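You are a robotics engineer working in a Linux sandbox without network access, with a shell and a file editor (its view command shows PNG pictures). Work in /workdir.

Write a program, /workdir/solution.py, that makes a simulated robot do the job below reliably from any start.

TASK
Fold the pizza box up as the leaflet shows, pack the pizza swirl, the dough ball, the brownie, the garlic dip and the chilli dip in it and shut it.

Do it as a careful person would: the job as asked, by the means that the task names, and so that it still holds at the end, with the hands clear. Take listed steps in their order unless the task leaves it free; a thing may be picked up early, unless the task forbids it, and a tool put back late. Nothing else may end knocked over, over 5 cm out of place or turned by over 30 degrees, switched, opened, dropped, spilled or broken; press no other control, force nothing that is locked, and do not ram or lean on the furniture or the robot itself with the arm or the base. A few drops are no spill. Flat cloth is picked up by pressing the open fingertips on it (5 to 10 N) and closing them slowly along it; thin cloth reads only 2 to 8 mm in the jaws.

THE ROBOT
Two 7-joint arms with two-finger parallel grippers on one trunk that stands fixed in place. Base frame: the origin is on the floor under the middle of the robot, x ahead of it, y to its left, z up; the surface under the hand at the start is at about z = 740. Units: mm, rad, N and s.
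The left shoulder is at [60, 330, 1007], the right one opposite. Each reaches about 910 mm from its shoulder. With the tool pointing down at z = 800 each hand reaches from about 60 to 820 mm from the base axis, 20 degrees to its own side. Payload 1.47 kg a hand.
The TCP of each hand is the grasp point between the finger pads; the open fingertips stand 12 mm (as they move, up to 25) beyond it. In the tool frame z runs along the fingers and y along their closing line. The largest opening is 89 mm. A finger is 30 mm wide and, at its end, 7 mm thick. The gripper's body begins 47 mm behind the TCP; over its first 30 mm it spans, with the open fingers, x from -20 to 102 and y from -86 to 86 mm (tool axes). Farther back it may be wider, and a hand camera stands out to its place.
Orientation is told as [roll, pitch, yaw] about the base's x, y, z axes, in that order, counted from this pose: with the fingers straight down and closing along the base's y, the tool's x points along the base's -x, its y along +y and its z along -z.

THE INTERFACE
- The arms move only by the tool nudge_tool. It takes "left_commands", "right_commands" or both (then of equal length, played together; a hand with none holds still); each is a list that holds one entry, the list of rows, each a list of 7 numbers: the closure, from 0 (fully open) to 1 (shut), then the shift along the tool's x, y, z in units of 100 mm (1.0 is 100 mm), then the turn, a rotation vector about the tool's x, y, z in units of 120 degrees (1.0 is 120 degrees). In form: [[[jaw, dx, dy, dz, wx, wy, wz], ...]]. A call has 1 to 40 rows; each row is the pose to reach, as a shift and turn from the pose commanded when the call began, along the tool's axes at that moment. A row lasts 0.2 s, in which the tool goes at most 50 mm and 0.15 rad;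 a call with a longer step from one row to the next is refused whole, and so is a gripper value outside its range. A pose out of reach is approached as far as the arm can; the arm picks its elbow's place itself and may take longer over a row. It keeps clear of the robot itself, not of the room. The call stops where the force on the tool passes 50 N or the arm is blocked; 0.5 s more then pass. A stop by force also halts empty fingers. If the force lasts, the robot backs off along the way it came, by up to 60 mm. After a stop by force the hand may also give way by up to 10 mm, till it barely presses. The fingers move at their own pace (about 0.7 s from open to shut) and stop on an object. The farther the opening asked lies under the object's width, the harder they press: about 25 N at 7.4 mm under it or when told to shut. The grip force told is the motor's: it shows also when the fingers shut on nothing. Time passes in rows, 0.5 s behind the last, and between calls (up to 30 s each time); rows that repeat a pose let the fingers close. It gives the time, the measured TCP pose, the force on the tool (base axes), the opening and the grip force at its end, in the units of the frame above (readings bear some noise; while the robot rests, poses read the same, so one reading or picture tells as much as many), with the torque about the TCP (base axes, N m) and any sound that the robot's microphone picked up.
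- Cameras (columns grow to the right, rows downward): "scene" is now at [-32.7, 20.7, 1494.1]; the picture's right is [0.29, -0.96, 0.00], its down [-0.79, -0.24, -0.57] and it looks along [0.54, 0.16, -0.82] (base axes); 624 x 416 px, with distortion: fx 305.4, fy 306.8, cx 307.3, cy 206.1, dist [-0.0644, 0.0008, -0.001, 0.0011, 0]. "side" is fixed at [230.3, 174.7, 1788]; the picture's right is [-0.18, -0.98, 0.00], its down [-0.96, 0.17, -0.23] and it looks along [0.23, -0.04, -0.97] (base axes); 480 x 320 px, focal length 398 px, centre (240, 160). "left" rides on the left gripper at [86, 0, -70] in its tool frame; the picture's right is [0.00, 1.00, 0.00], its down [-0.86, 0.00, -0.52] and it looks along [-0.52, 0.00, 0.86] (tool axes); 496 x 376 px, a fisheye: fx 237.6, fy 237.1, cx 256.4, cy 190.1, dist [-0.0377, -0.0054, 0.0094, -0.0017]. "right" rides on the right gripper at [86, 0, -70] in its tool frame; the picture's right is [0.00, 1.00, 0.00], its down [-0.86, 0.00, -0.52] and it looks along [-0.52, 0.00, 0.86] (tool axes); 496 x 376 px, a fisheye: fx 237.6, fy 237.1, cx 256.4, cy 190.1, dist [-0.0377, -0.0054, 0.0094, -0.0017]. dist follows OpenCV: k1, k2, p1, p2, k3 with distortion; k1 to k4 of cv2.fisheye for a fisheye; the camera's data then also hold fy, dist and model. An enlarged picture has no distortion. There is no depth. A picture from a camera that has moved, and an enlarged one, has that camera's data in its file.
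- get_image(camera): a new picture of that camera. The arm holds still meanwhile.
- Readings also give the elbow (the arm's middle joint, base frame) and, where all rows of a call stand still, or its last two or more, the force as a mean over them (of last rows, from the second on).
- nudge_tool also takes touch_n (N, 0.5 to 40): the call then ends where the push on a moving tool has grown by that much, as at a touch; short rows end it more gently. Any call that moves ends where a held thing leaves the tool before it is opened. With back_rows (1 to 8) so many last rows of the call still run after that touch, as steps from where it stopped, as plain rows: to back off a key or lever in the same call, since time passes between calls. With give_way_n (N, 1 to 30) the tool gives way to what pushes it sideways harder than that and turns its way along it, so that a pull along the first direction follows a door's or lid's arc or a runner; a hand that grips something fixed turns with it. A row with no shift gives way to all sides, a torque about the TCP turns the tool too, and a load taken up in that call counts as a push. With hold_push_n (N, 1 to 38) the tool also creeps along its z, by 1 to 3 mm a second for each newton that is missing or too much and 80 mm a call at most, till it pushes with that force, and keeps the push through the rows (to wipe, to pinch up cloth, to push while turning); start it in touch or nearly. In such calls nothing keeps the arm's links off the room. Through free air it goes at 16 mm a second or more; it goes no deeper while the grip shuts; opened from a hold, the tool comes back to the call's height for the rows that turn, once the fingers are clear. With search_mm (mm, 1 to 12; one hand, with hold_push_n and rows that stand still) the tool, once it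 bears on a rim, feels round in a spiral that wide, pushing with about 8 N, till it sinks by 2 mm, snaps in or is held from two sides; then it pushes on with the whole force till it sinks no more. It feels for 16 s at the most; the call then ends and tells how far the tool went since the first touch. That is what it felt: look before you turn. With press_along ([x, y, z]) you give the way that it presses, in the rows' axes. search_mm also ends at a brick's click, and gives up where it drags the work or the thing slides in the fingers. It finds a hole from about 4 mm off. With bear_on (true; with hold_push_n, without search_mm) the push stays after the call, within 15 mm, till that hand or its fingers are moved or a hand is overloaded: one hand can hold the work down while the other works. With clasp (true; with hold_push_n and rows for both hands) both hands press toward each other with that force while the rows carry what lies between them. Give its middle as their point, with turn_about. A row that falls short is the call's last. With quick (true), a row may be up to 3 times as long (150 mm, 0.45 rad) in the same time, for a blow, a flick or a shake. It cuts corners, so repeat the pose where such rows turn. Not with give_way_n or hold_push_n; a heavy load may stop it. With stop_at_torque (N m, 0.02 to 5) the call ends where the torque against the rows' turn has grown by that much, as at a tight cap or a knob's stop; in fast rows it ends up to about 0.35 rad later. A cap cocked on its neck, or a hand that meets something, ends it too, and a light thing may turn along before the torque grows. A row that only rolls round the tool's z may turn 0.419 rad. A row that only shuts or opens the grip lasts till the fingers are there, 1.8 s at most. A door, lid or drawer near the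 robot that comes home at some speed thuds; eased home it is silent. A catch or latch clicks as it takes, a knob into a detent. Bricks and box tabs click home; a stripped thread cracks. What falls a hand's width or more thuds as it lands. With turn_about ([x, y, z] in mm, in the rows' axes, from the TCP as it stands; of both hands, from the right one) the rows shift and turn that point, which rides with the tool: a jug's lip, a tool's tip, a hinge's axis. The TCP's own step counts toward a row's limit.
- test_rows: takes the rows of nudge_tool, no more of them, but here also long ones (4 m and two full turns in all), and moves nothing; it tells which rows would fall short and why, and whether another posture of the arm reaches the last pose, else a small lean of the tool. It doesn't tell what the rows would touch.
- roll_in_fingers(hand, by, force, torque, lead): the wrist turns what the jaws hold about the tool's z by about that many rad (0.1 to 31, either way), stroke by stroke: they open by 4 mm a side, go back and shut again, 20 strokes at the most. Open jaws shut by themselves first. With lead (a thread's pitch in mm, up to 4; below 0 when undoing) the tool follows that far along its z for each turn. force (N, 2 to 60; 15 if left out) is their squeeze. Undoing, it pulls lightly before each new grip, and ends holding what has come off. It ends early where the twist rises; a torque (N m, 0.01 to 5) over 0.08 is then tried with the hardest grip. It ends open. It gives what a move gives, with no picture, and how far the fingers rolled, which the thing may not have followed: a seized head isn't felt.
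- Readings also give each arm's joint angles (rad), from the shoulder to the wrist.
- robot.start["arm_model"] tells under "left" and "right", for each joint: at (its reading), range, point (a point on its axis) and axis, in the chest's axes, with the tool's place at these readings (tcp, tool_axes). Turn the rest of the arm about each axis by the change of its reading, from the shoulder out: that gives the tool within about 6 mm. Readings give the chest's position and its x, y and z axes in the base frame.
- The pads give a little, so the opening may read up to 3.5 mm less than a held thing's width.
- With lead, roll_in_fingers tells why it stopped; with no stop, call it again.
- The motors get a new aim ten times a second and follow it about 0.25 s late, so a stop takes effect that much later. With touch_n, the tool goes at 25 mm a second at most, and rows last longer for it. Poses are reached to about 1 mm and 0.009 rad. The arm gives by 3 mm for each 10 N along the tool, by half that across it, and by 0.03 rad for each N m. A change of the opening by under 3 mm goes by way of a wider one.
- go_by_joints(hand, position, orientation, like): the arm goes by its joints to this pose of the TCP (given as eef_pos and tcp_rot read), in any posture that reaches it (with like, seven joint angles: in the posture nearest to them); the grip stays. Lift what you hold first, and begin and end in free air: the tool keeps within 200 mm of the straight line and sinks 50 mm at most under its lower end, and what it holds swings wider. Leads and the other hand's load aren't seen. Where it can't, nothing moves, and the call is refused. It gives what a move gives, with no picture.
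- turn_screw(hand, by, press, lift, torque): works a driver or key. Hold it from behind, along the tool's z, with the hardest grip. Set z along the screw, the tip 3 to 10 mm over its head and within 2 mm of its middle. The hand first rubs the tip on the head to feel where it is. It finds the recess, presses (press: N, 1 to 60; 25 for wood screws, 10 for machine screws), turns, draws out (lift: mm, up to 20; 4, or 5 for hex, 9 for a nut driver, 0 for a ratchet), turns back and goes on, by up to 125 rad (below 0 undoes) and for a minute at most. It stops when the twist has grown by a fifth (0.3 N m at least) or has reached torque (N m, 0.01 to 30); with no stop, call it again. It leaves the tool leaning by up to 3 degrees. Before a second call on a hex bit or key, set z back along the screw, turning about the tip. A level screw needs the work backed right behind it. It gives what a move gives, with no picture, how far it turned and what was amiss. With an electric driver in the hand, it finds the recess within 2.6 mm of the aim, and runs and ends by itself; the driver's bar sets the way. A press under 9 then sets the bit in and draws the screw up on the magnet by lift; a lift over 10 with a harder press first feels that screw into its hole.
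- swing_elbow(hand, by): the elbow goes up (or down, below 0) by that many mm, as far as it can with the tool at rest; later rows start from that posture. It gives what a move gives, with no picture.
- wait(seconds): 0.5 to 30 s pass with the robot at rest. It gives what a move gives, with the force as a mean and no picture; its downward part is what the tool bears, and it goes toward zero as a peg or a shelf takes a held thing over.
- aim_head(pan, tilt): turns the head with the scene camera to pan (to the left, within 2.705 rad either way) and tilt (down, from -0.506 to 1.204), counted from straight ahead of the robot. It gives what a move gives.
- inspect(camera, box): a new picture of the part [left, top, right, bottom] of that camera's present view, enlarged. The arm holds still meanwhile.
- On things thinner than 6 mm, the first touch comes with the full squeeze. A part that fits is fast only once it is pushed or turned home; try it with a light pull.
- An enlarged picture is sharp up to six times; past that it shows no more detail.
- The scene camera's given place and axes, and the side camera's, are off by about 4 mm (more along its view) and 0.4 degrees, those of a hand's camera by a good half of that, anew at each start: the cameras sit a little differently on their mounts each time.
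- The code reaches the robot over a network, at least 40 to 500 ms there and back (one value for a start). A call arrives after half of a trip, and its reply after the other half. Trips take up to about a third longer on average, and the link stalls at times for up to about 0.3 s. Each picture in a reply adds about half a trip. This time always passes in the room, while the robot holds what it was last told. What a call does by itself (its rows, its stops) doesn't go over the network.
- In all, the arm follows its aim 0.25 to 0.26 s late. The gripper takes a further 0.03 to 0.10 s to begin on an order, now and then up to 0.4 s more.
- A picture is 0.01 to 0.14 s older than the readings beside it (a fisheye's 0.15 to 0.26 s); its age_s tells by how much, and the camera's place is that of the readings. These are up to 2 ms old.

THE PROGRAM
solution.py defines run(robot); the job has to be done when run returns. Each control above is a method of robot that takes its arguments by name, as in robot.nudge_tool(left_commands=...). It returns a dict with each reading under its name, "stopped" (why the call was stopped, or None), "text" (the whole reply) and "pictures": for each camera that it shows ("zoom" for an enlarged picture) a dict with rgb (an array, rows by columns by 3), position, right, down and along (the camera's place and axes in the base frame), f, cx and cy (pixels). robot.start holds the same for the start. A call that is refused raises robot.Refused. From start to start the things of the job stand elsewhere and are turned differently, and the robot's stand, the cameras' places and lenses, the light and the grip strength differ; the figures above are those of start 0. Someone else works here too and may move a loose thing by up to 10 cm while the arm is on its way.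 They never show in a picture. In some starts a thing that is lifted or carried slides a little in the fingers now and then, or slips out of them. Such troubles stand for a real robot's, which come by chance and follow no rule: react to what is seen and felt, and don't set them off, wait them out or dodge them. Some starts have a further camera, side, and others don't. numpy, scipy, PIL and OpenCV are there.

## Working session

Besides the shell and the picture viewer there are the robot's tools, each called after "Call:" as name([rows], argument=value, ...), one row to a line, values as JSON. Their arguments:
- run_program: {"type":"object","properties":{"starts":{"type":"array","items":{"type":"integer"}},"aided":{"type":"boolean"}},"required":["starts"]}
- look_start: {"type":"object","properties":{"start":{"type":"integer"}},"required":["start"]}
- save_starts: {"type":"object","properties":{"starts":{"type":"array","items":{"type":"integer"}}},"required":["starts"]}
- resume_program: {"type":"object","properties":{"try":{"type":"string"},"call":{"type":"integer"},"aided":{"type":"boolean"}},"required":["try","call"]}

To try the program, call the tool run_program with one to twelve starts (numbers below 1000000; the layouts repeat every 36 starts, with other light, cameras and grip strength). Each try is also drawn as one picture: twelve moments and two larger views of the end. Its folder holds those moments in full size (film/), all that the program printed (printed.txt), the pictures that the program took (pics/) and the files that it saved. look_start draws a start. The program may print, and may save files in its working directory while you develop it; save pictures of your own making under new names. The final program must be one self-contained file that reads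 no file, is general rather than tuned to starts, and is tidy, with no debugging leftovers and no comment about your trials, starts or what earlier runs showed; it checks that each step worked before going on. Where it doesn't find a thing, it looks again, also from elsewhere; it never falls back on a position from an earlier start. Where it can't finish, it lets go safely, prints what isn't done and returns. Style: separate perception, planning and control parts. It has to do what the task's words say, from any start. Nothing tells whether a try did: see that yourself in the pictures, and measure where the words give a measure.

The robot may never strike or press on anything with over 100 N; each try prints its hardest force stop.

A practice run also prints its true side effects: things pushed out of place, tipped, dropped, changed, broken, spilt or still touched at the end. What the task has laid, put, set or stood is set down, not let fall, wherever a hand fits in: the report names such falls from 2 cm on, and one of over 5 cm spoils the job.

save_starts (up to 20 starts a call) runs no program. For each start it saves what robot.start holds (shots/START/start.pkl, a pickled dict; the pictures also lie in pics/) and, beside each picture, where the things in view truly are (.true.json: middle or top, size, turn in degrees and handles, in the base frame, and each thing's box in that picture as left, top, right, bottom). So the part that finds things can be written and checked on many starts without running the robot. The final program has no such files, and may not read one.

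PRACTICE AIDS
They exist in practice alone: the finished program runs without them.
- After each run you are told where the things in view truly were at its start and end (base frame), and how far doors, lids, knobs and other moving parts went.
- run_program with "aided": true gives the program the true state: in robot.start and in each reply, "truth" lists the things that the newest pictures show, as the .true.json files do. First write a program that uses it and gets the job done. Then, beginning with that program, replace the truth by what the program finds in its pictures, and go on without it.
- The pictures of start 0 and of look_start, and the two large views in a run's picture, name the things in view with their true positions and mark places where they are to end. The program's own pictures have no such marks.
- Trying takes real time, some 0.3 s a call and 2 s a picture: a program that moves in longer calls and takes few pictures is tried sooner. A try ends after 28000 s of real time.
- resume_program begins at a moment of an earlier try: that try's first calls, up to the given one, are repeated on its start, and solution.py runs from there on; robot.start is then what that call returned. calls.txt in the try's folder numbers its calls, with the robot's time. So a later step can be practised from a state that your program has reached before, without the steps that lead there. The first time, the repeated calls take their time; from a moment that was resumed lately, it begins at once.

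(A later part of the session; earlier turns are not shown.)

Call:
run_program(starts=[13,21,26,32,19,27], aided=true)

```text
start 13: the program ran to its end; ended at 534 s after 298 calls; force stops 2, the hardest at 50 N; side effects: none; picture: runs/069_start13/film.png
truly, at the start (base frame, mm): pizza box middle [413.0, 51.0, 741.0], turned 167.0 degrees; pizza swirl middle [550.0, 451.0, 761.0], turned -101.0 degrees; pizza box inside top [413.0, 49.0, 743.0], turned 167.0 degrees; dough ball middle [456.0, 468.0, 764.0], turned -61.0 degrees; brownie middle [363.0, 486.0, 760.0], turned -93.0 degrees; garlic dip middle [489.0, 383.0, 762.0], turned 79.0 degrees; chilli dip middle [395.0, 401.0, 762.0], turned 99.0 degrees; pizza box left side middle [528.0, 24.0, 741.0], turned to -0.0 degrees (shut 90.0, open 0.0); white serving board middle [449.0, 429.0, 745.0], turned 79.0 degrees; pizza box front wall middle [441.0, 171.0, 742.0], turned to 0.1 degrees (shut 90.0, open 0.0); pizza box back wall middle [385.0, -69.0, 742.0], turned to 0.0 degrees (shut 90.0, open 0.0); pizza box left front ear middle [556.0, 144.0, 742.0], turned to 0.1 degrees (shut 90.0, open 0.0); pizza box left back ear middle [501.0, -95.0, 742.0], turned to 0.0 degrees (shut 90.0, open 0.0); pizza box wall top middle [448.0, 200.0, 742.0], turned to -0.0 degrees (shut 90.0, open 0.0); pizza box right side middle [298.0, 77.0, 741.0], turned to 0.0 degrees (shut 90.0, open 0.0); pizza box inner wall middle [454.0, 229.0, 742.0], turned to -0.0 degrees (shut 90.0, open 0.0)
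truly, at the end (base frame, mm): pizza box middle [323.0, 81.0, 741.0], turned 167.0 degrees; pizza swirl middle [550.0, 451.0, 761.0], turned -101.0 degrees; pizza box inside top [322.0, 80.0, 743.0], turned 167.0 degrees; dough ball middle [456.0, 468.0, 764.0], turned -61.0 degrees; brownie middle [363.0, 486.0, 760.0], turned -93.0 degrees; garlic dip middle [489.0, 383.0, 762.0], turned 79.0 degrees; chilli dip middle [395.0, 401.0, 762.0], turned 99.0 degrees; yellow cloth middle [315.0, -300.0, 764.0]; pizza box front wall middle [351.0, 201.0, 741.0], turned to -0.0 degrees (shut 90.0, open 0.0); pizza box wall top middle [358.0, 230.0, 742.0], turned to 0.9 degrees (shut 90.0, open 0.0); pizza box inner wall middle [364.0, 259.0, 742.0], turned to 0.2 degrees (shut 90.0, open 0.0); pizza box lid flap middle [242.0, -264.0, 749.0], turned to -0.5 degrees (shut 90.0, open 0.0); pizza box right front ear middle [236.0, 227.0, 742.0], turned to 0.7 degrees (shut 90.0, open 0.0); pizza box left front ear middle [466.0, 174.0, 742.0], turned to 0.7 degrees (shut 90.0, open 0.0); pizza box left lid wing middle [372.0, -182.0, 745.0], turned to -0.2 degrees (shut 90.0, open 0.0); pizza box lid middle [268.0, -154.0, 745.0], turned to 1.2 degrees (shut 90.0, open 0.0)
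truly, parts that move: pizza box left side turns from 90 (shut) to 0 (open) degrees: -0 at the start, -0 to 0.4 on the way, 0.4 at the end; pizza box front wall turns from 90 (shut) to 0 (open) degrees: 0.1 at the start, -0.1 to 0.9 on the way, -0 at the end; pizza box back wall turns from 90 (shut) to 0 (open) degrees: 0 at the start, 0 to 1.8 on the way, 0.4 at the end; pizza box left front ear turns from 90 (shut) to 0 (open) degrees: 0.1 at the start, 0.1 to 1.1 on the way, 0.7 at the end; pizza box left back ear turns from 90 (shut) to 0 (open) degrees: 0 at the start, 0 to 0.3 on the way, 0.3 at the end; pizza box wall top turns from 90 (shut) to 0 (open) degrees: -0 at the start, -0.2 to 1.3 on the way, 0.9 at the end; pizza box right side turns from 90 (shut) to 0 (open) degrees: 0 at the start, 0 to 0.2 on the way, 0.2 at the end; pizza box inner wall turns from 90 (shut) to 0 (open) degrees: -0 at the start, -0 to 0.3 on the way, 0.2 at the end
put the cloth back: the box has moved
put the cloth back: stopped in row 32 (right hand): the force on the tool passed its limit at 
put the cloth back: a cloth still lay on the lid
put the cloth back: a cloth still lay on the lid
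FAILED call 292 Trouble('stopped in row 2 (left hand): the force on the tool passed its limit at 50 N (the readings are from after the stop); the commanded pose is now the measured one') @ perform:1426 > return_cloths:1542 > park_cloths:1531 > draw_cloth:1295 > move:1162 f2=1 k2=2

start 21: the program ran to its end; ended at 495 s after 264 calls; force stops 0; side effects: red towel was pushed out of place; yellow cloth was pushed out of place; picture: runs/069_start21/film.png
truly, at the start (base frame, mm): pizza box middle [412.0, 179.0, 741.0], turned -158.0 degrees; pizza swirl middle [345.0, 471.0, 761.0], turned 104.0 degrees; pizza box inside top [413.0, 177.0, 743.0], turned -158.0 degrees; dough ball middle [437.0, 494.0, 764.0], turned 144.0 degrees; brownie middle [529.0, 518.0, 760.0], turned 112.0 degrees; garlic dip middle [371.0, 558.0, 762.0], turned -76.0 degrees; chilli dip middle [464.0, 582.0, 762.0], turned -56.0 degrees; pizza box back wall middle [459.0, 65.0, 742.0], turned to 0.0 degrees (shut 90.0, open 0.0); pizza box left back ear middle [568.0, 111.0, 741.0], turned to 0.0 degrees (shut 90.0, open 0.0); pizza box right back ear middle [350.0, 20.0, 741.0], turned to 0.0 degrees (shut 90.0, open 0.0); pizza box lid middle [505.0, -44.0, 742.0], turned to 0.5 degrees (shut 90.0, open 0.0); white serving board middle [427.0, 533.0, 745.0], turned -76.0 degrees; pizza box left side middle [521.0, 224.0, 741.0], turned to 0.0 degrees (shut 90.0, open 0.0); pizza box left lid wing middle [606.0, -6.0, 742.0], turned to -0.0 degrees (shut 90.0, open 0.0); pizza box right side middle [303.0, 134.0, 741.0], turned to 0.0 degrees (shut 90.0, open 0.0); pizza box right lid wing middle [406.0, -89.0, 742.0], turned to -0.0 degrees (shut 90.0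, open 0.0)
truly, at the end (base frame, mm): pizza box middle [356.0, 220.0, 742.0], turned 168.0 degrees; pizza swirl middle [342.0, 479.0, 761.0], turned 102.0 degrees; pizza box inside top [356.0, 218.0, 743.0], turned 168.0 degrees; dough ball middle [435.0, 500.0, 764.0], turned 142.0 degrees; brownie middle [527.0, 520.0, 760.0], turned 110.0 degrees; garlic dip middle [371.0, 565.0, 762.0], turned -77.0 degrees; chilli dip middle [465.0, 586.0, 762.0], turned -58.0 degrees; pizza box inner wall middle [393.0, 399.0, 742.0], turned to 0.1 degrees (shut 90.0, open 0.0); pizza box wall top middle [387.0, 370.0, 742.0], turned to 0.3 degrees (shut 90.0, open 0.0); pizza box left lid wing middle [411.0, -42.0, 742.0], turned to 0.0 degrees (shut 90.0, open 0.0); pizza box front wall middle [381.0, 341.0, 742.0], turned to -0.0 degrees (shut 90.0, open 0.0); pizza box lid middle [306.0, -16.0, 741.0], turned to 0.0 degrees (shut 90.0, open 0.0); pizza box left back ear middle [446.0, 76.0, 742.0], turned to 0.2 degrees (shut 90.0, open 0.0); pizza box right front ear middle [266.0, 364.0, 742.0], turned to 0.3 degrees (shut 90.0, open 0.0); pizza box back wall middle [331.0, 99.0, 741.0], turned to -0.0 degrees (shut 90.0, open 0.0); white serving board middle [426.0, 539.0, 745.0], turned -78.0 degrees
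truly, parts that move: pizza box back wall turns from 90 (shut) to 0 (open) degrees: 0 at the start, 0 to 1.2 on the way, -0 at the end; pizza box left back ear turns from 90 (shut) to 0 (open) degrees: 0 at the start, 0 to 0.3 on the way, 0.2 at the end; pizza box right back ear turns from 90 (shut) to 0 (open) degrees: 0 at the start, 0 to 0.3 on the way, 0.3 at the end; pizza box lid turns from 90 (shut) to 0 (open) degrees: 0.5 at the start, 0 to 2.4 on the way, 0 at the end; pizza box left side turns from 90 (shut) to 0 (open) degrees: 0 at the start, 0 to 0.2 on the way, 0.2 at the end; pizza box left lid wing turns from 90 (shut) to 0 (open) degrees: -0 at the start, -0 to 0.1 on the way, 0 at the end; pizza box right side turns from 90 (shut) to 0 (open) degrees: 0 at the start, 0 to 0.2 on the way, 0.2 at the end; pizza box right lid wing turns from 90 (shut) to 0 (open) degrees: -0 at the start, -0 to 0.1 on the way, 0.1 at the end
put the cloth back: the box has moved
put the cloth back: a cloth still lay on the lid
put the cloth back: a cloth still lay on the lid
END t=492

start 26: the program ran to its end; ended at 148 s after 95 calls; force stops 0; side effects: red towel was pushed out of place; picture: runs/069_start26/film.png
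truly, at the start (base frame, mm): pizza box middle [418.0, 114.0, 741.0], turned -169.0 degrees; pizza swirl middle [321.0, 450.0, 761.0], turned 83.0 degrees; pizza box inside top [419.0, 112.0, 743.0], turned -169.0 degrees; dough ball middle [415.0, 439.0, 764.0], turned 123.0 degrees; brownie middle [509.0, 427.0, 760.0], turned 91.0 degrees; garlic dip middle [377.0, 522.0, 762.0], turned -97.0 degrees; chilli dip middle [472.0, 510.0, 762.0], turned -77.0 degrees; pizza box back wall middle [442.0, -7.0, 741.0], turned to -0.0 degrees (shut 90.0, open 0.0); pizza box left side middle [534.0, 136.0, 741.0], turned to 0.0 degrees (shut 90.0, open 0.0); pizza box left back ear middle [557.0, 16.0, 741.0], turned to 0.0 degrees (shut 90.0, open 0.0); pizza box right side middle [302.0, 91.0, 741.0], turned to 0.0 degrees (shut 90.0, open 0.0); white serving board middle [420.0, 478.0, 745.0], turned -97.0 degrees; pizza box front wall middle [395.0, 235.0, 741.0], turned to -0.0 degrees (shut 90.0, open 0.0); pizza box right back ear middle [326.0, -29.0, 741.0], turned to 0.0 degrees (shut 90.0, open 0.0); pizza box inner wall middle [384.0, 293.0, 741.0], turned to -0.0 degrees (shut 90.0, open 0.0); pizza box left front ear middle [511.0, 256.0, 741.0], turned to -0.0 degrees (shut 90.0, open 0.0)
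truly, at the end (base frame, mm): pizza box middle [412.0, 157.0, 742.0], turned -175.0 degrees; pizza swirl middle [321.0, 450.0, 761.0], turned 83.0 degrees; pizza box inside top [412.0, 155.0, 743.0], turned -175.0 degrees; dough ball middle [415.0, 439.0, 764.0], turned 123.0 degrees; brownie middle [509.0, 427.0, 760.0], turned 91.0 degrees; garlic dip middle [377.0, 522.0, 762.0], turned -97.0 degrees; chilli dip middle [472.0, 510.0, 762.0], turned -77.0 degrees; pizza box inner wall middle [395.0, 339.0, 742.0], turned to 0.1 degrees (shut 90.0, open 0.0); pizza box wall top middle [397.0, 309.0, 742.0], turned to 1.1 degrees (shut 90.0, open 0.0); pizza box lid middle [434.0, -83.0, 742.0], turned to 0.0 degrees (shut 90.0, open 0.0); pizza box right lid wing middle [327.0, -97.0, 742.0], turned to 0.0 degrees (shut 90.0, open 0.0); pizza box front wall middle [400.0, 280.0, 742.0], turned to -0.0 degrees (shut 90.0, open 0.0); pizza box back wall middle [423.0, 34.0, 741.0], turned to 0.0 degrees (shut 90.0, open 0.0); pizza box right back ear middle [305.0, 24.0, 742.0], turned to 0.2 degrees (shut 90.0, open 0.0); pizza box right front ear middle [283.0, 268.0, 742.0], turned to 0.4 degrees (shut 90.0, open 0.0); white serving board middle [420.0, 478.0, 745.0], turned -97.0 degrees
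truly, parts that move: pizza box back wall turns from 90 (shut) to 0 (open) degrees: -0 at the start, -0 to -0 on the way, 0 at the end; pizza box left side turns from 90 (shut) to 0 (open) degrees: 0 at the start, 0 to 0.2 on the way, 0.2 at the end; pizza box left back ear turns from 90 (shut) to 0 (open) degrees: 0 at the start, 0 to 0.2 on the way, 0.2 at the end; pizza box right side turns from 90 (shut) to 0 (open) degrees: 0 at the start, 0 to 0.1 on the way, 0.1 at the end; pizza box front wall turns from 90 (shut) to 0 (open) degrees: -0 at the start, -0.1 to -0 on the way, -0 at the end; pizza box right back ear turns from 90 (shut) to 0 (open) degrees: 0 at the start, 0 to 0.2 on the way, 0.2 at the end; pizza box inner wall turns from 90 (shut) to 0 (open) degrees: -0 at the start, -0 to 0.1 on the way, 0.1 at the end; pizza box left front ear turns from 90 (shut) to 0 (open) degrees: -0 at the start, -0 to 0.3 on the way, 0.3 at the end
put the cloth back: the box has moved
END t=147 f2=1

start 32: the program ran to its end; ended at 331 s after 206 calls; force stops 1, the hardest at 50 N; side effects: red towel was pushed out of place; yellow cloth was pushed out of place; picture: runs/069_start32/film.png
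truly, at the start (base frame, mm): pizza box middle [482.0, 163.0, 741.0], turned 177.0 degrees; pizza swirl middle [474.0, 575.0, 761.0], turned -85.0 degrees; pizza box inside top [482.0, 161.0, 743.0], turned 177.0 degrees; dough ball middle [379.0, 567.0, 764.0], turned -45.0 degrees; brownie middle [285.0, 559.0, 760.0], turned -77.0 degrees; garlic dip middle [434.0, 493.0, 762.0], turned 95.0 degrees; chilli dip middle [338.0, 486.0, 762.0], turned 115.0 degrees; white serving board middle [383.0, 527.0, 745.0], turned 95.0 degrees; pizza box left back ear middle [593.0, 34.0, 741.0], turned to 0.0 degrees (shut 90.0, open 0.0); pizza box back wall middle [476.0, 40.0, 742.0], turned to 0.1 degrees (shut 90.0, open 0.0); pizza box left lid wing middle [577.0, -87.0, 743.0], turned to -0.0 degrees (shut 90.0, open 0.0); pizza box lid middle [469.0, -78.0, 743.0], turned to 0.7 degrees (shut 90.0, open 0.0); pizza box inner wall middle [491.0, 345.0, 742.0], turned to 0.0 degrees (shut 90.0, open 0.0); pizza box wall top middle [490.0, 316.0, 742.0], turned to 0.0 degrees (shut 90.0, open 0.0); pizza box left side middle [600.0, 157.0, 741.0], turned to 0.0 degrees (shut 90.0, open 0.0); pizza box right front ear middle [370.0, 291.0, 742.0], turned to 0.0 degrees (shut 90.0, open 0.0)
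truly, at the end (base frame, mm): pizza box middle [423.0, 24.0, 741.0], turned 172.0 degrees; pizza swirl middle [474.0, 575.0, 761.0], turned -85.0 degrees; pizza box inside top [423.0, 22.0, 743.0], turned 172.0 degrees; dough ball middle [379.0, 567.0, 764.0], turned -45.0 degrees; brownie middle [285.0, 559.0, 760.0], turned -77.0 degrees; garlic dip middle [434.0, 493.0, 762.0], turned 95.0 degrees; chilli dip middle [338.0, 486.0, 762.0], turned 115.0 degrees; red-striped towel middle [434.0, -364.0, 758.0]; pizza box lid flap middle [375.0, -327.0, 747.0], turned to -1.3 degrees (shut 90.0, open 0.0); pizza box inner wall middle [447.0, 205.0, 742.0], turned to 0.0 degrees (shut 90.0, open 0.0); yellow cloth middle [290.0, -349.0, 759.0]; pizza box wall top middle [443.0, 176.0, 742.0], turned to -0.1 degrees (shut 90.0, open 0.0); pizza box front wall middle [439.0, 146.0, 742.0], turned to 0.0 degrees (shut 90.0, open 0.0); pizza box right front ear middle [322.0, 161.0, 742.0], turned to 0.7 degrees (shut 90.0, open 0.0); pizza box left lid wing middle [497.0, -233.0, 744.0], turned to -0.0 degrees (shut 90.0, open 0.0); pizza box lid middle [390.0, -215.0, 744.0], turned to 1.1 degrees (shut 90.0, open 0.0)
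truly, parts that move: pizza box left back ear turns from 90 (shut) to 0 (open) degrees: 0 at the start, 0 to 0.3 on the way, 0.3 at the end; pizza box back wall turns from 90 (shut) to 0 (open) degrees: 0.1 at the start, 0 to 0.3 on the way, 0.1 at the end; pizza box left lid wing turns from 90 (shut) to 0 (open) degrees: -0 at the start, -0 to -0 on the way, -0 at the end; pizza box lid turns from 90 (shut) to 0 (open) degrees: 0.7 at the start, 0.4 to 2.4 on the way, 1.1 at the end; pizza box inner wall turns from 90 (shut) to 0 (open) degrees: 0 at the start, 0 to 0.7 on the way, 0 at the end; pizza box wall top turns from 90 (shut) to 0 (open) degrees: 0 at the start, -0.5 to 0.4 on the way, -0.1 at the end; pizza box left side turns from 90 (shut) to 0 (open) degrees: 0 at the start, 0 to 0.3 on the way, 0.3 at the end; pizza box right front ear turns from 90 (shut) to 0 (open) degrees: 0 at the start, 0 to 1.2 on the way, 0.7 at the end
get the cloth off the blank: stopped in row 3 (left hand): the force on the tool passed its li
put the cloth back: a cloth still lay on the lid
put the cloth back: the box is not where it can be seen
put the cloth back: the box is not where it can be seen
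put the cloth back: the box is not where it can be seen
FAILED call 203 Trouble('the box is not where it can be seen') @ perform:1422 > look:1477 k2=1 k3=-1 Nw=9

start 19: the program ran to its end; ended at 153 s after 98 calls; force stops 0; side effects: red towel was pushed out of place; picture: runs/069_start19/film.png
truly, at the start (base frame, mm): pizza box middle [617.0, 192.0, 741.0], turned 179.0 degrees; pizza swirl middle [450.0, 495.0, 761.0], turned 93.0 degrees; pizza box inside top [617.0, 190.0, 743.0], turned 179.0 degrees; dough ball middle [545.0, 499.0, 764.0], turned 133.0 degrees; brownie middle [640.0, 504.0, 760.0], turned 101.0 degrees; garlic dip middle [493.0, 575.0, 762.0], turned -87.0 degrees; chilli dip middle [589.0, 579.0, 762.0], turned -67.0 degrees; pizza box right back ear middle [498.0, 70.0, 741.0], turned to 0.0 degrees (shut 90.0, open 0.0); pizza box right lid wing middle [507.0, -52.0, 741.0], turned to 0.0 degrees (shut 90.0, open 0.0); pizza box right side middle [499.0, 193.0, 741.0], turned to 0.0 degrees (shut 90.0, open 0.0); pizza box back wall middle [616.0, 68.0, 741.0], turned to -0.0 degrees (shut 90.0, open 0.0); pizza box lid middle [615.0, -50.0, 741.0], turned to 0.0 degrees (shut 90.0, open 0.0); white serving board middle [543.0, 539.0, 745.0], turned -87.0 degrees; pizza box right front ear middle [501.0, 315.0, 741.0], turned to -0.0 degrees (shut 90.0, open 0.0); pizza box inner wall middle [619.0, 374.0, 741.0], turned to -0.0 degrees (shut 90.0, open 0.0); pizza box lid flap middle [614.0, -163.0, 741.0], turned to 0.0 degrees (shut 90.0, open 0.0)
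truly, at the end (base frame, mm): pizza box middle [422.0, 205.0, 742.0], turned 173.0 degrees; pizza swirl middle [450.0, 495.0, 761.0], turned 93.0 degrees; pizza box inside top [422.0, 203.0, 743.0], turned 173.0 degrees; dough ball middle [545.0, 499.0, 764.0], turned 133.0 degrees; brownie middle [640.0, 504.0, 760.0], turned 101.0 degrees; garlic dip middle [493.0, 575.0, 762.0], turned -87.0 degrees; chilli dip middle [589.0, 579.0, 762.0], turned -67.0 degrees; pizza box lid middle [393.0, -35.0, 742.0], turned to 0.0 degrees (shut 90.0, open 0.0); pizza box inner wall middle [444.0, 386.0, 742.0], turned to -0.0 degrees (shut 90.0, open 0.0); pizza box wall top middle [441.0, 357.0, 742.0], turned to 1.1 degrees (shut 90.0, open 0.0); pizza box front wall middle [437.0, 327.0, 742.0], turned to -0.0 degrees (shut 90.0, open 0.0); pizza box right front ear middle [320.0, 340.0, 742.0], turned to 0.0 degrees (shut 90.0, open 0.0); pizza box back wall middle [407.0, 82.0, 741.0], turned to -0.0 degrees (shut 90.0, open 0.0); pizza box right lid wing middle [286.0, -25.0, 742.0], turned to 0.7 degrees (shut 90.0, open 0.0); pizza box left lid wing middle [500.0, -51.0, 742.0], turned to 0.2 degrees (shut 90.0, open 0.0); pizza box lid flap middle [380.0, -147.0, 742.0], turned to -0.1 degrees (shut 90.0, open 0.0)
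truly, parts that move: pizza box right back ear turns from 90 (shut) to 0 (open) degrees: 0 at the start, 0 to 0.1 on the way, 0.1 at the end; pizza box right lid wing turns from 90 (shut) to 0 (open) degrees: 0 at the start, 0 to 0.7 on the way, 0.7 at the end; pizza box right side turns from 90 (shut) to 0 (open) degrees: 0 at the start, 0 to 0.1 on the way, 0.1 at the end; pizza box back wall turns from 90 (shut) to 0 (open) degrees: -0 at the start, -0 to -0 on the way, -0 at the end; pizza box lid turns from 90 (shut) to 0 (open) degrees: 0 at the start, 0 to 0.1 on the way, 0 at the end; pizza box right front ear turns from 90 (shut) to 0 (open) degrees: -0 at the start, -0 to -0 on the way, 0 at the end; pizza box inner wall turns from 90 (shut) to 0 (open) degrees: -0 at the start, -0 to -0 on the way, -0 at the end; pizza box lid flap turns from 90 (shut) to 0 (open) degrees: 0 at the start, -0.1 to 0.1 on the way, -0.1 at the end
END t=152 f2=1

start 27: the program ran to its end; ended at 159 s after 107 calls; force stops 0; side effects: none; picture: runs/069_start27/film.png
truly, at the start (base frame, mm): pizza box middle [468.0, 181.0, 742.0], turned -155.0 degrees; pizza swirl middle [454.0, 508.0, 761.0], turned 90.0 degrees; pizza box inside top [469.0, 179.0, 743.0], turned -155.0 degrees; dough ball middle [549.0, 508.0, 764.0], turned 130.0 degrees; brownie middle [644.0, 509.0, 760.0], turned 98.0 degrees; garlic dip middle [501.0, 586.0, 762.0], turned -90.0 degrees; chilli dip middle [597.0, 587.0, 762.0], turned -70.0 degrees; pizza box right back ear middle [413.0, 20.0, 742.0], turned to 0.0 degrees (shut 90.0, open 0.0); pizza box right side middle [361.0, 131.0, 742.0], turned to -0.0 degrees (shut 90.0, open 0.0); pizza box back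 wall middle [521.0, 69.0, 742.0], turned to -0.0 degrees (shut 90.0, open 0.0); pizza box right lid wing middle [474.0, -87.0, 742.0], turned to -0.0 degrees (shut 90.0, open 0.0); pizza box inner wall middle [391.0, 346.0, 742.0], turned to -0.0 degrees (shut 90.0, open 0.0); pizza box right front ear middle [310.0, 242.0, 742.0], turned to 0.0 degrees (shut 90.0, open 0.0); white serving board middle [549.0, 548.0, 745.0], turned -90.0 degrees; pizza box wall top middle [403.0, 319.0, 742.0], turned to -0.0 degrees (shut 90.0, open 0.0); pizza box lid middle [571.0, -38.0, 742.0], turned to 0.5 degrees (shut 90.0, open 0.0)
truly, at the end (base frame, mm): pizza box middle [405.0, 236.0, 742.0], turned -176.0 degrees; pizza swirl middle [454.0, 508.0, 761.0], turned 90.0 degrees; pizza box inside top [405.0, 234.0, 743.0], turned -176.0 degrees; dough ball middle [549.0, 508.0, 764.0], turned 130.0 degrees; brownie middle [644.0, 509.0, 760.0], turned 98.0 degrees; garlic dip middle [501.0, 586.0, 762.0], turned -90.0 degrees; chilli dip middle [597.0, 587.0, 762.0], turned -70.0 degrees; pizza box inner wall middle [392.0, 418.0, 742.0], turned to -0.0 degrees (shut 90.0, open 0.0); pizza box wall top middle [394.0, 388.0, 742.0], turned to 0.7 degrees (shut 90.0, open 0.0); pizza box lid middle [422.0, -5.0, 741.0], turned to 0.0 degrees (shut 90.0, open 0.0); pizza box front wall middle [396.0, 359.0, 742.0], turned to -0.0 degrees (shut 90.0, open 0.0); pizza box right lid wing middle [315.0, -16.0, 742.0], turned to 0.1 degrees (shut 90.0, open 0.0); pizza box right front ear middle [278.0, 349.0, 742.0], turned to 0.1 degrees (shut 90.0, open 0.0); pizza box lid flap middle [431.0, -118.0, 742.0], turned to 1.2 degrees (shut 90.0, open 0.0); pizza box back wall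 middle [414.0, 113.0, 741.0], turned to 0.0 degrees (shut 90.0, open 0.0); pizza box left front ear middle [514.0, 366.0, 742.0], turned to 0.1 degrees (shut 90.0, open 0.0)
truly, parts that move: pizza box right back ear turns from 90 (shut) to 0 (open) degrees: 0 at the start, 0 to 0.2 on the way, 0.2 at the end; pizza box right side turns from 90 (shut) to 0 (open) degrees: -0 at the start, -0 to 0.1 on the way, 0.1 at the end; pizza box back wall turns from 90 (shut) to 0 (open) degrees: -0 at the start, -0 to 0.1 on the way, 0 at the end; pizza box right lid wing turns from 90 (shut) to 0 (open) degrees: -0 at the start, -0 to 0.1 on the way, 0.1 at the end; pizza box inner wall turns from 90 (shut) to 0 (open) degrees: -0 at the start, -0 to -0 on the way, -0 at the end; pizza box right front ear turns from 90 (shut) to 0 (open) degrees: 0 at the start, 0 to 0.1 on the way, 0.1 at the end; pizza box wall top turns from 90 (shut) to 0 (open) degrees: -0 at the start, -0 to 0.7 on the way, 0.7 at the end; pizza box lid turns from 90 (shut) to 0 (open) degrees: 0.5 at the start, 0 to 0.6 on the way, 0 at the end
put the cloth back: the box has moved
END t=158 k3=1
```

```bash
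cd /workdir; for s in 26 19 21 32 13; do echo "=== $s"; grep -v '^==' runs/069_start$s/out.txt | cut -c1-230 | head -32; done
```

```text
=== 26
   !! 1 perform>mind_elbows left hand out of reach, approached as far as the arm can: row 1
   survey True [418.  114.3  11. ] (602.0, 188.0, [5, 26]) {}
   cloths [[array([ 527.5, -270.8,    0. , -259. ,    0. ,    0. ,   80. ,    0. ]), array([ 548.8, -380.7,    0. , -259. ,    0. ,    0. ,   80. ,    0. ])]]
  look#23 t=33 [417.8 114.2  11. ] moved [-0.2 -0.2 -0. ] err [-0.2  0.2 -0. ] tilt 0 
     down [  34.6 -399.3    6.4 -269.8    0.1   -0.2   80.3    0. ] [ 0.6 -1.4  2.8]
     pinched 3.4 [-0.6 -0.4  3. ]
   place -12 [410. 160.   4.] 26
  look#47 t=76 [434.   66.6  14.7] moved [ 16.1 -47.5   3.7] err [-0.   0.6 -0.3] tilt 0 
Trying again to put the cloth back: the box has moved
  look#52 t=83 [433.8  66.4  14.7] moved [-0.1 -0.2  0. ] err [-0.2  0.4 -0.3] tilt 0 
   place -48 [410. 160.   4.] 26
  look#56 t=89 [433.8  66.4  14.8] moved [-0.  0.  0.] err [-0.2  0.4 -0.2] tilt 0 
  look#67 t=104 [411.  157.4   5.3] moved [ 1.  -2.6  1.3] err [-1.   0.4  0.3] tilt 0 f2=1
     down [  89.2 -546.9    5.9 -264.2    0.     0.    79.8    0. ] [-0.  -0.5  3.5]
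     pinched 8.7 [-0.1  0.2  1. ]
   survey True [411.1 157.7   5.4] (602.0, 188.0, []) {'red-striped towel': [503, -269, 755], 'yellow cloth': [318, -354, 760]}
   cloths []
END t=147 f2=1
=== 19
   survey True [617.6 191.2  -0.6] (650.0, 292.0, [18]) {}
   cloths [[array([ 631.4, -208. ,    0. , -270.6,    0. ,    0. ,   80. ,    0. ]), array([ 630.3, -310.2,    0. , -270.6,    0. ,    0. ,   80. ,    0. ])]]
  look#21 t=31 [617.3 190.9  -0.6] moved [-0.3 -0.3 -0. ] err [ 0.3 -1.1  0.4] tilt 0 
     down [  21.4 -399.3    4.4 -270.     0.3    0.2   80.8    0. ] [ 0.4 -0.5  2.9]
     pinched 8.3 [-0.5  0.7  2.9]
   place -82 [420. 205.  -8.] 12
  look#44 t=77 [617.7 191.5  -0.4] moved [0.3 0.5 0.2] err [-0.3 -0.5 -0.4] tilt 0 
  look#55 t=95 [444.4 209.5  -5.5] moved [24.4  4.5  2.5] err [ 0.4 -0.5 -0.5] tilt 0 f2=1
  look#59 t=98 [444.3 209.5  -5.5] moved [-0.1  0.1  0. ] err [ 0.3 -0.5 -0.5] tilt 0 f2=1
  look#70 t=110 [422.1 204.4  -7. ] moved [ 2.1 -0.6  1. ] err [ 0.1 -0.6  0. ] tilt 0 f2=1
     down [ 272.2 -487.2    5.9 -263.7    0.2    0.1   80.3    0. ] [0.5 0.6 2.6]
     pinched 3.6 [-0.5 -0.2  0.1]
   survey True [422.  204.6  -7. ] (650.0, 248.0, []) {'red-striped towel': [612, -223, 756], 'yellow cloth': [418, -304, 760]}
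   cloths []
END t=152 f2=1
=== 21
   survey True [411.3 178.9  22.6] (702.0, 236.0, [172]) {}
   cloths [[array([ 566.3, -188.7,    0. , -247.4,    0. ,    0. ,   80. ,    0. ]), array([ 613.6, -302.5,    0. , -247.4,    0. ,    0. ,   80. ,    0. ])]]
  look#21 t=38 [411.  178.7  22.6] moved [-0.3 -0.3 -0. ] err [-1.  -0.3  0.6] tilt 0 
     down [   2.5 -399.7    4.8 -270.1    0.     0.1   80.7    0. ] [0.7 0.2 2.2]
     pinched 4.2 [-0.7 -0.2  2.3]
   place -30 [405. 225.   4.] 4
  look#44 t=85 [447.4 106.   24.7] moved [ 36.4 -72.7   2.2] err [-0.6  0.  -0.3] tilt 0 k1=1 k3=1
Trying again to put the cloth back: the box has moved
  look#49 t=95 [447.1 105.8  24.8] moved [-0.4 -0.2  0. ] err [-0.9 -0.2 -0.2] tilt 0 k1=1 k3=1
   place -56 [405. 225.   4.] 4
  look#53 t=100 [447.  105.9  24.8] moved [-0.1  0.1  0. ] err [-1.  -0.1 -0.2] tilt 0 k1=1 k2=2 k3=1
  look#64 t=120 [405.4 220.    6.1] moved [ 0.4 -5.   2.1] err [-1.6  0.   0.1] tilt 0 f2=1 k3=1
  look#68 t=124 [405.4 220.2   6.1] moved [ 0.   0.2 -0. ] err [-1.6  0.2  0.1] tilt 0 f2=1 k3=1
  look#79 t=139 [405.2 226.3   4.2] moved [0.2 1.3 0.2] err [-0.8  0.3  0.2] tilt 0 f2=1 k3=1
     down [ 171.  -540.9    0.  -251.7    0.     0.    79.6    0. ] [-2.2 -0.9  4.1]
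     pinched 0.0 [-1.5 -0.2  2.6]
   survey True [405.2 226.4   4.2] (700.0, 240.0, [141]) {'red-striped towel': [492, -233, 756], 'yellow cloth': [365, -254, 760]}
   cloths [[array([ 480.6, -168.1,    0. , -265.8,    0. ,    0. ,   80. ,    0. ]), array([ 490.5, -301.7,    0. , -265.8,    0. ,    0. ,   80. ,    0. ])]]
  look#112 t=210 [404.9 226.1   4.2] moved [-0.2 -0.3 -0. ] err [-1.1  0.1  0.2] tilt 0 f2=1 k3=1
     down [  46.2 -397.4    6.6 -270.     0.2   -0.2   80.2    0. ] [0.4 0.5 2.1]
     pinched 7.3 [-0.8 -0.4  4.8]
Trying again to put the cloth back: a cloth still lay on the lid
  look#135 t=253 [418.4 142.8   2.5] moved [ 13.4 -83.3  -1.7] err [-0.6 -0.2  0.5] tilt 0 f2=1
   place -89 [360. 220. -12.] 5
  look#139 t=262 [418.1 142.6   2.5] moved [-0.2 -0.2 -0. ] err [-0.9 -0.4  0.5] tilt 0 f2=1
  look#150 t=281 [362.7 218.3  -9.7] moved [ 2.7 -1.7  2.3] err [-1.3  0.3  0.3] tilt 0 
  look#154 t=285 [362.7 218.4  -9.7] moved [0.  0.1 0. ] err [-1.3  0.4  0.3] tilt 0 
  look#165 t=300 [360.8 220.4 -10.9] moved [0.8 0.4 1.1] err [-1.2  0.4  0.1] tilt 0 
     down [ 226.9 -488.7    4.3 -255.     0.3    0.3   80.3    0. ] [-0.5 -1.1  3.5]
     pinched 8.7 [-0.8 -0.2  4.4]
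   survey True [360.9 220.4 -11. ] (702.0, 240.0, [3, 8]) {'red-striped towel': [475, -188, 755], 'yellow cloth': [362, -274, 759]}
   cloths [[array([ 430.6, -144.6,    0. , -281. ,    0. ,    0. ,   80. ,    0. ]), array([ 408.1, -260.4,    0. , -281. ,    0. ,    0. ,   80. ,    0. ])]]
=== 32
   survey True [482.5 163.2  -3. ] (702.0, 192.0, [15, 464]) {}
   cloths [[array([ 503.4, -237.5,    0. , -273. ,    0. ,    0. ,   80. ,    0. ]), array([ 493.5, -423.1,    0. , -273. ,    0. ,    0. ,   80. ,    0. ])], [array([ 340.9, -204.9,    0. , -273. ,    0. ,    0. ,   80. ,    0. ]
  look#21 t=30 [482.3 163.1  -3. ] moved [-0.2 -0.1 -0. ] err [ 0.3  0.1 -0. ] tilt 0 
     down [  42.1 -399.     8.9 -269.8    0.1   -0.2   88.9    0. ] [-0.4  1.1  0.7]
     pinched 7.5 [ 0.9 -1.6  1.3]
     down [-118.2 -374.2    2.1 -270.5   -0.7   -0.1   80.8    0. ] [ 2.2 -1.5  6.6]
     pinched 27.0 [-5.6 -8.5 13.6]
Trying again to get the cloth off the blank: stopped in row 3 (left hand): the force on the tool passed its limit at 50 N (the readings are from after the stop); the commanded pose is now the measured one
  look#51 t=89 [496.1  19.2  -6.1] moved [  13.8 -143.9   -3.1] err [ 0.1  1.2 -0.1] tilt 0 k2=1 k3=1 Nw=9
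   cloths [[array([ 495.4, -382. ,    0. , -276.1,    0. ,    0. ,   80. ,    0. ]), array([ 475.6, -566.8,    0. , -276.1,    0. ,    0. ,   80. ,    0. ])], [array([ 376.1, -369.2,    0. , -276.1,    0. ,    0. ,   80. ,    0. ]
  look#56 t=98 [496.1  18.9  -6.1] moved [-0.  -0.3 -0. ] err [ 0.1  0.9 -0.1] tilt 0 k2=1 k3=1 Nw=9
     down [ -76.9 -397.8    6.1 -270.    -0.4   -0.    80.5    0. ] [-0.1 -0.2  3.8]
     pinched 0.1 [ 0.1 -0.3  0.3]
   place -50 [415. 225.  -4.] 4
  look#79 t=143 [496.4  19.1  -6.3] moved [ 0.3  0.2 -0.1] err [ 0.4  0.1 -0.3] tilt 0 k2=1 k3=1 Nw=9
  look#90 t=162 [420.8 213.3  -3.2] moved [  5.8 -11.7   0.8] err [ 0.8  0.3 -0.2] tilt 0 k2=1 k3=1 Nw=9
  look#94 t=164 [420.7 213.4  -3.2] moved [-0.1  0.1  0. ] err [ 0.7  0.4 -0.2] tilt 0 k2=1 k3=1 Nw=9
  look#105 t=177 [415.4 224.6  -3.8] moved [ 0.4 -0.4  0.2] err [0.4 0.6 0.2] tilt 0 k2=1 k3=1 Nw=9
     down [  -5.2 -736.5    2.3 -272.4    0.     0.    80.4    0. ] [-0.1 -1.   2.3]
     pinched 0.2 [ 0.4  0.9 -0.3]
     down [ 121.5 -640.3    2.3 -269.4    0.     0.    79.8    0. ] [ 0.6 -0.1  1.2]
     pinched 0.0 [-0.4 -0.8  0.8]
   survey True [415.4 224.8  -3.9] (702.0, 188.0, [562]) {'red-striped towel': [449, -184, 754], 'yellow cloth': [313, -290, 757]}
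   cloths [[array([ 434.1, -176.4,    0. , -273.9,    0. ,    0. ,   80. ,    0. ]), array([ 420.2, -380.7,    0. , -273.9,    0. ,    0. ,   80. ,    0. ])]]
  look#149 t=258 [415.  224.5  -3.9] moved [-0.3 -0.2  0. ] err [0.  0.5 0.1] tilt 0 k2=1 k3=1 Nw=9
     down [  45.8 -397.9    4.2 -270.3    0.3   -0.2   80.4    0. ] [-0.2 -0.7  2.7]
     pinched 6.2 [0.9 1.4 2.3]
Trying again to put the cloth back: a cloth still lay on the lid
  look#171 t=300 FAILED moved [0. 0. 0.] err [ -8.  200.5   4.1] tilt 0 k2=1 k3=-1 Nw=9
  look#176 t=304 FAILED moved [0. 0. 0.] err [ -8.  200.5   4.1] tilt 0 k2=1 k3=-1 Nw=9
Trying again to put the cloth back: the box is not where it can be seen
  look#180 t=304 FAILED moved [0. 0. 0.] err [ -8.  200.5   4.1] tilt 0 k2=1 k3=-1 Nw=9
=== 13
   survey True [413.3  50.6 -13.1] (602.0, 188.0, [260, 13]) {}
   cloths [[array([ 348.5, -344. ,    0. , -283.1,    0. ,    0. ,   80. ,    0. ]), array([ 314.7, -490.1,    0. , -283.1,    0. ,    0. ,   80. ,    0. ])], [array([ 482.2, -316.5,    0. , -283.1,    0. ,    0. ,   80. ,    0. ]
  look#21 t=32 [413.1  50.3 -13.1] moved [-0.3 -0.2 -0. ] err [ 0.1 -0.7 -0.1] tilt 0 k2=1
     down [  28.8 -397.6    5.3 -270.2    0.3   -0.1   80.3    0. ] [-0.3 -0.5  2.3]
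     pinched 6.5 [-1.  -0.4  3.7]
     down [ 151.9 -342.3    7.2 -269.9    0.1   -0.2   79.8    0. ] [-0.2  1.1  3.1]
     pinched 10.1 [ 0.1 -0.7  1.4]
   place -42 [400. 130.   0.] 16
  look#57 t=107 [388. -73. -16.] moved [ -25.1 -123.3   -2.9] err [ 0.  0. -0.] tilt 0 Ffe=1 Nfe=1 k2=1 k3=1 Fw=-1
Trying again to put the cloth back: the box has moved
  look#62 t=114 [387.8 -72.7 -16. ] moved [-0.2  0.2 -0. ] err [-0.2  0.3 -0. ] tilt 0 Ffe=1 Nfe=1 k2=1 k3=1 Fw=-1
   place -26 [400. 130.   0.] 16
  look#66 t=119 [387.9 -72.7 -16. ] moved [ 0.1  0.  -0. ] err [-0.1  0.3 -0. ] tilt 0 Ffe=1 Nfe=1 k2=1 k3=1 Fw=-1
Trying again to put the cloth back: stopped in row 32 (right hand): the force on the tool passed its limit at 50 N (the readings are from after the stop); the commanded pose is now the measured one
  look#78 t=137 [399.9  88.7  -4.1] moved [ 12.  161.4  12. ] err [-0.1  0.7 -0.1] tilt 0 Nfe=1 f2=1 k2=1 k3=1 Fw=-1
   place -24 [400. 130.   0.] 16
  look#82 t=143 [399.6  88.4  -4. ] moved [-0.3 -0.3  0. ] err [-0.4  0.4 -0. ] tilt 0 Nfe=1 f2=1 k2=1 k3=1 Fw=-1
  look#93 t=156 [401.1 132.9   0.1] moved [1.1 2.9 0.1] err [ 0.1 -0.1  0.1] tilt 0 Nfe=1 f2=1 k2=1 k3=1 Fw=-1
     down [  56.1 -558.6    4.8 -283.3    0.5   -0.    79.1    0. ] [ 0.3 -0.1  3.5]
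     pinched 8.7 [-1.2  0.  10.1]
     down [ -86.1 -620.8    2.1 -283.2   -0.1    0.1   79.7    0. ] [-0.2 -1.5  1.3]
     pinched 0.0 [ 0.1 -0.1 -1.3]
   survey True [401.3 132.7   0. ] (600.0, 188.0, [200]) {'yellow cloth': [380, -314, 753], 'red-striped towel': [485, -344, 758]}
   cloths [[array([ 423.5, -266.3,    0. , -270. ,    0. ,    0. ,   80. ,    0. ]), array([ 423.6, -406.5,    0. , -270. ,    0. ,    0. ,   80. ,    0. ])]]
  look#137 t=239 [401.2 132.6   0. ] moved [-0.2 -0.1  0. ] err [ 0.2 -0.4  0. ] tilt 0 Nfe=1 f2=1 k2=1 k3=1 Fw=-1
     down [  23.1 -398.9    4.2 -270.3    0.3    0.1   79.9    0. ] [-0.3 -0.2  2.9]
     pinched 6.9 [-0.4 -0.9  5.7]
Trying again to put the cloth back: a cloth still lay on the lid
  look#159 t=275 [406.6   2.6  -4.5] moved [   5.4 -130.1   -4.5] err [-0.4 -0.4  0.5] tilt 0 Nfe=1 k2=1 k3=2 Fw=-1
   place -58 [385. 150. -12.] 4
  look#163 t=284 [406.2   2.4  -4.5] moved [-0.4 -0.2 -0.1] err [-0.8 -0.6  0.5] tilt 0 Nfe=1 k1=1 k2=2 k3=2 Fw=-1
  look#174 t=301 [387.9 149.2 -12.1] moved [ 2.9 -0.8 -0.1] err [-0.1  0.2 -0.1] tilt 0 Nfe=1 f2=1 k2=2 k3=2 Fw=-1
```

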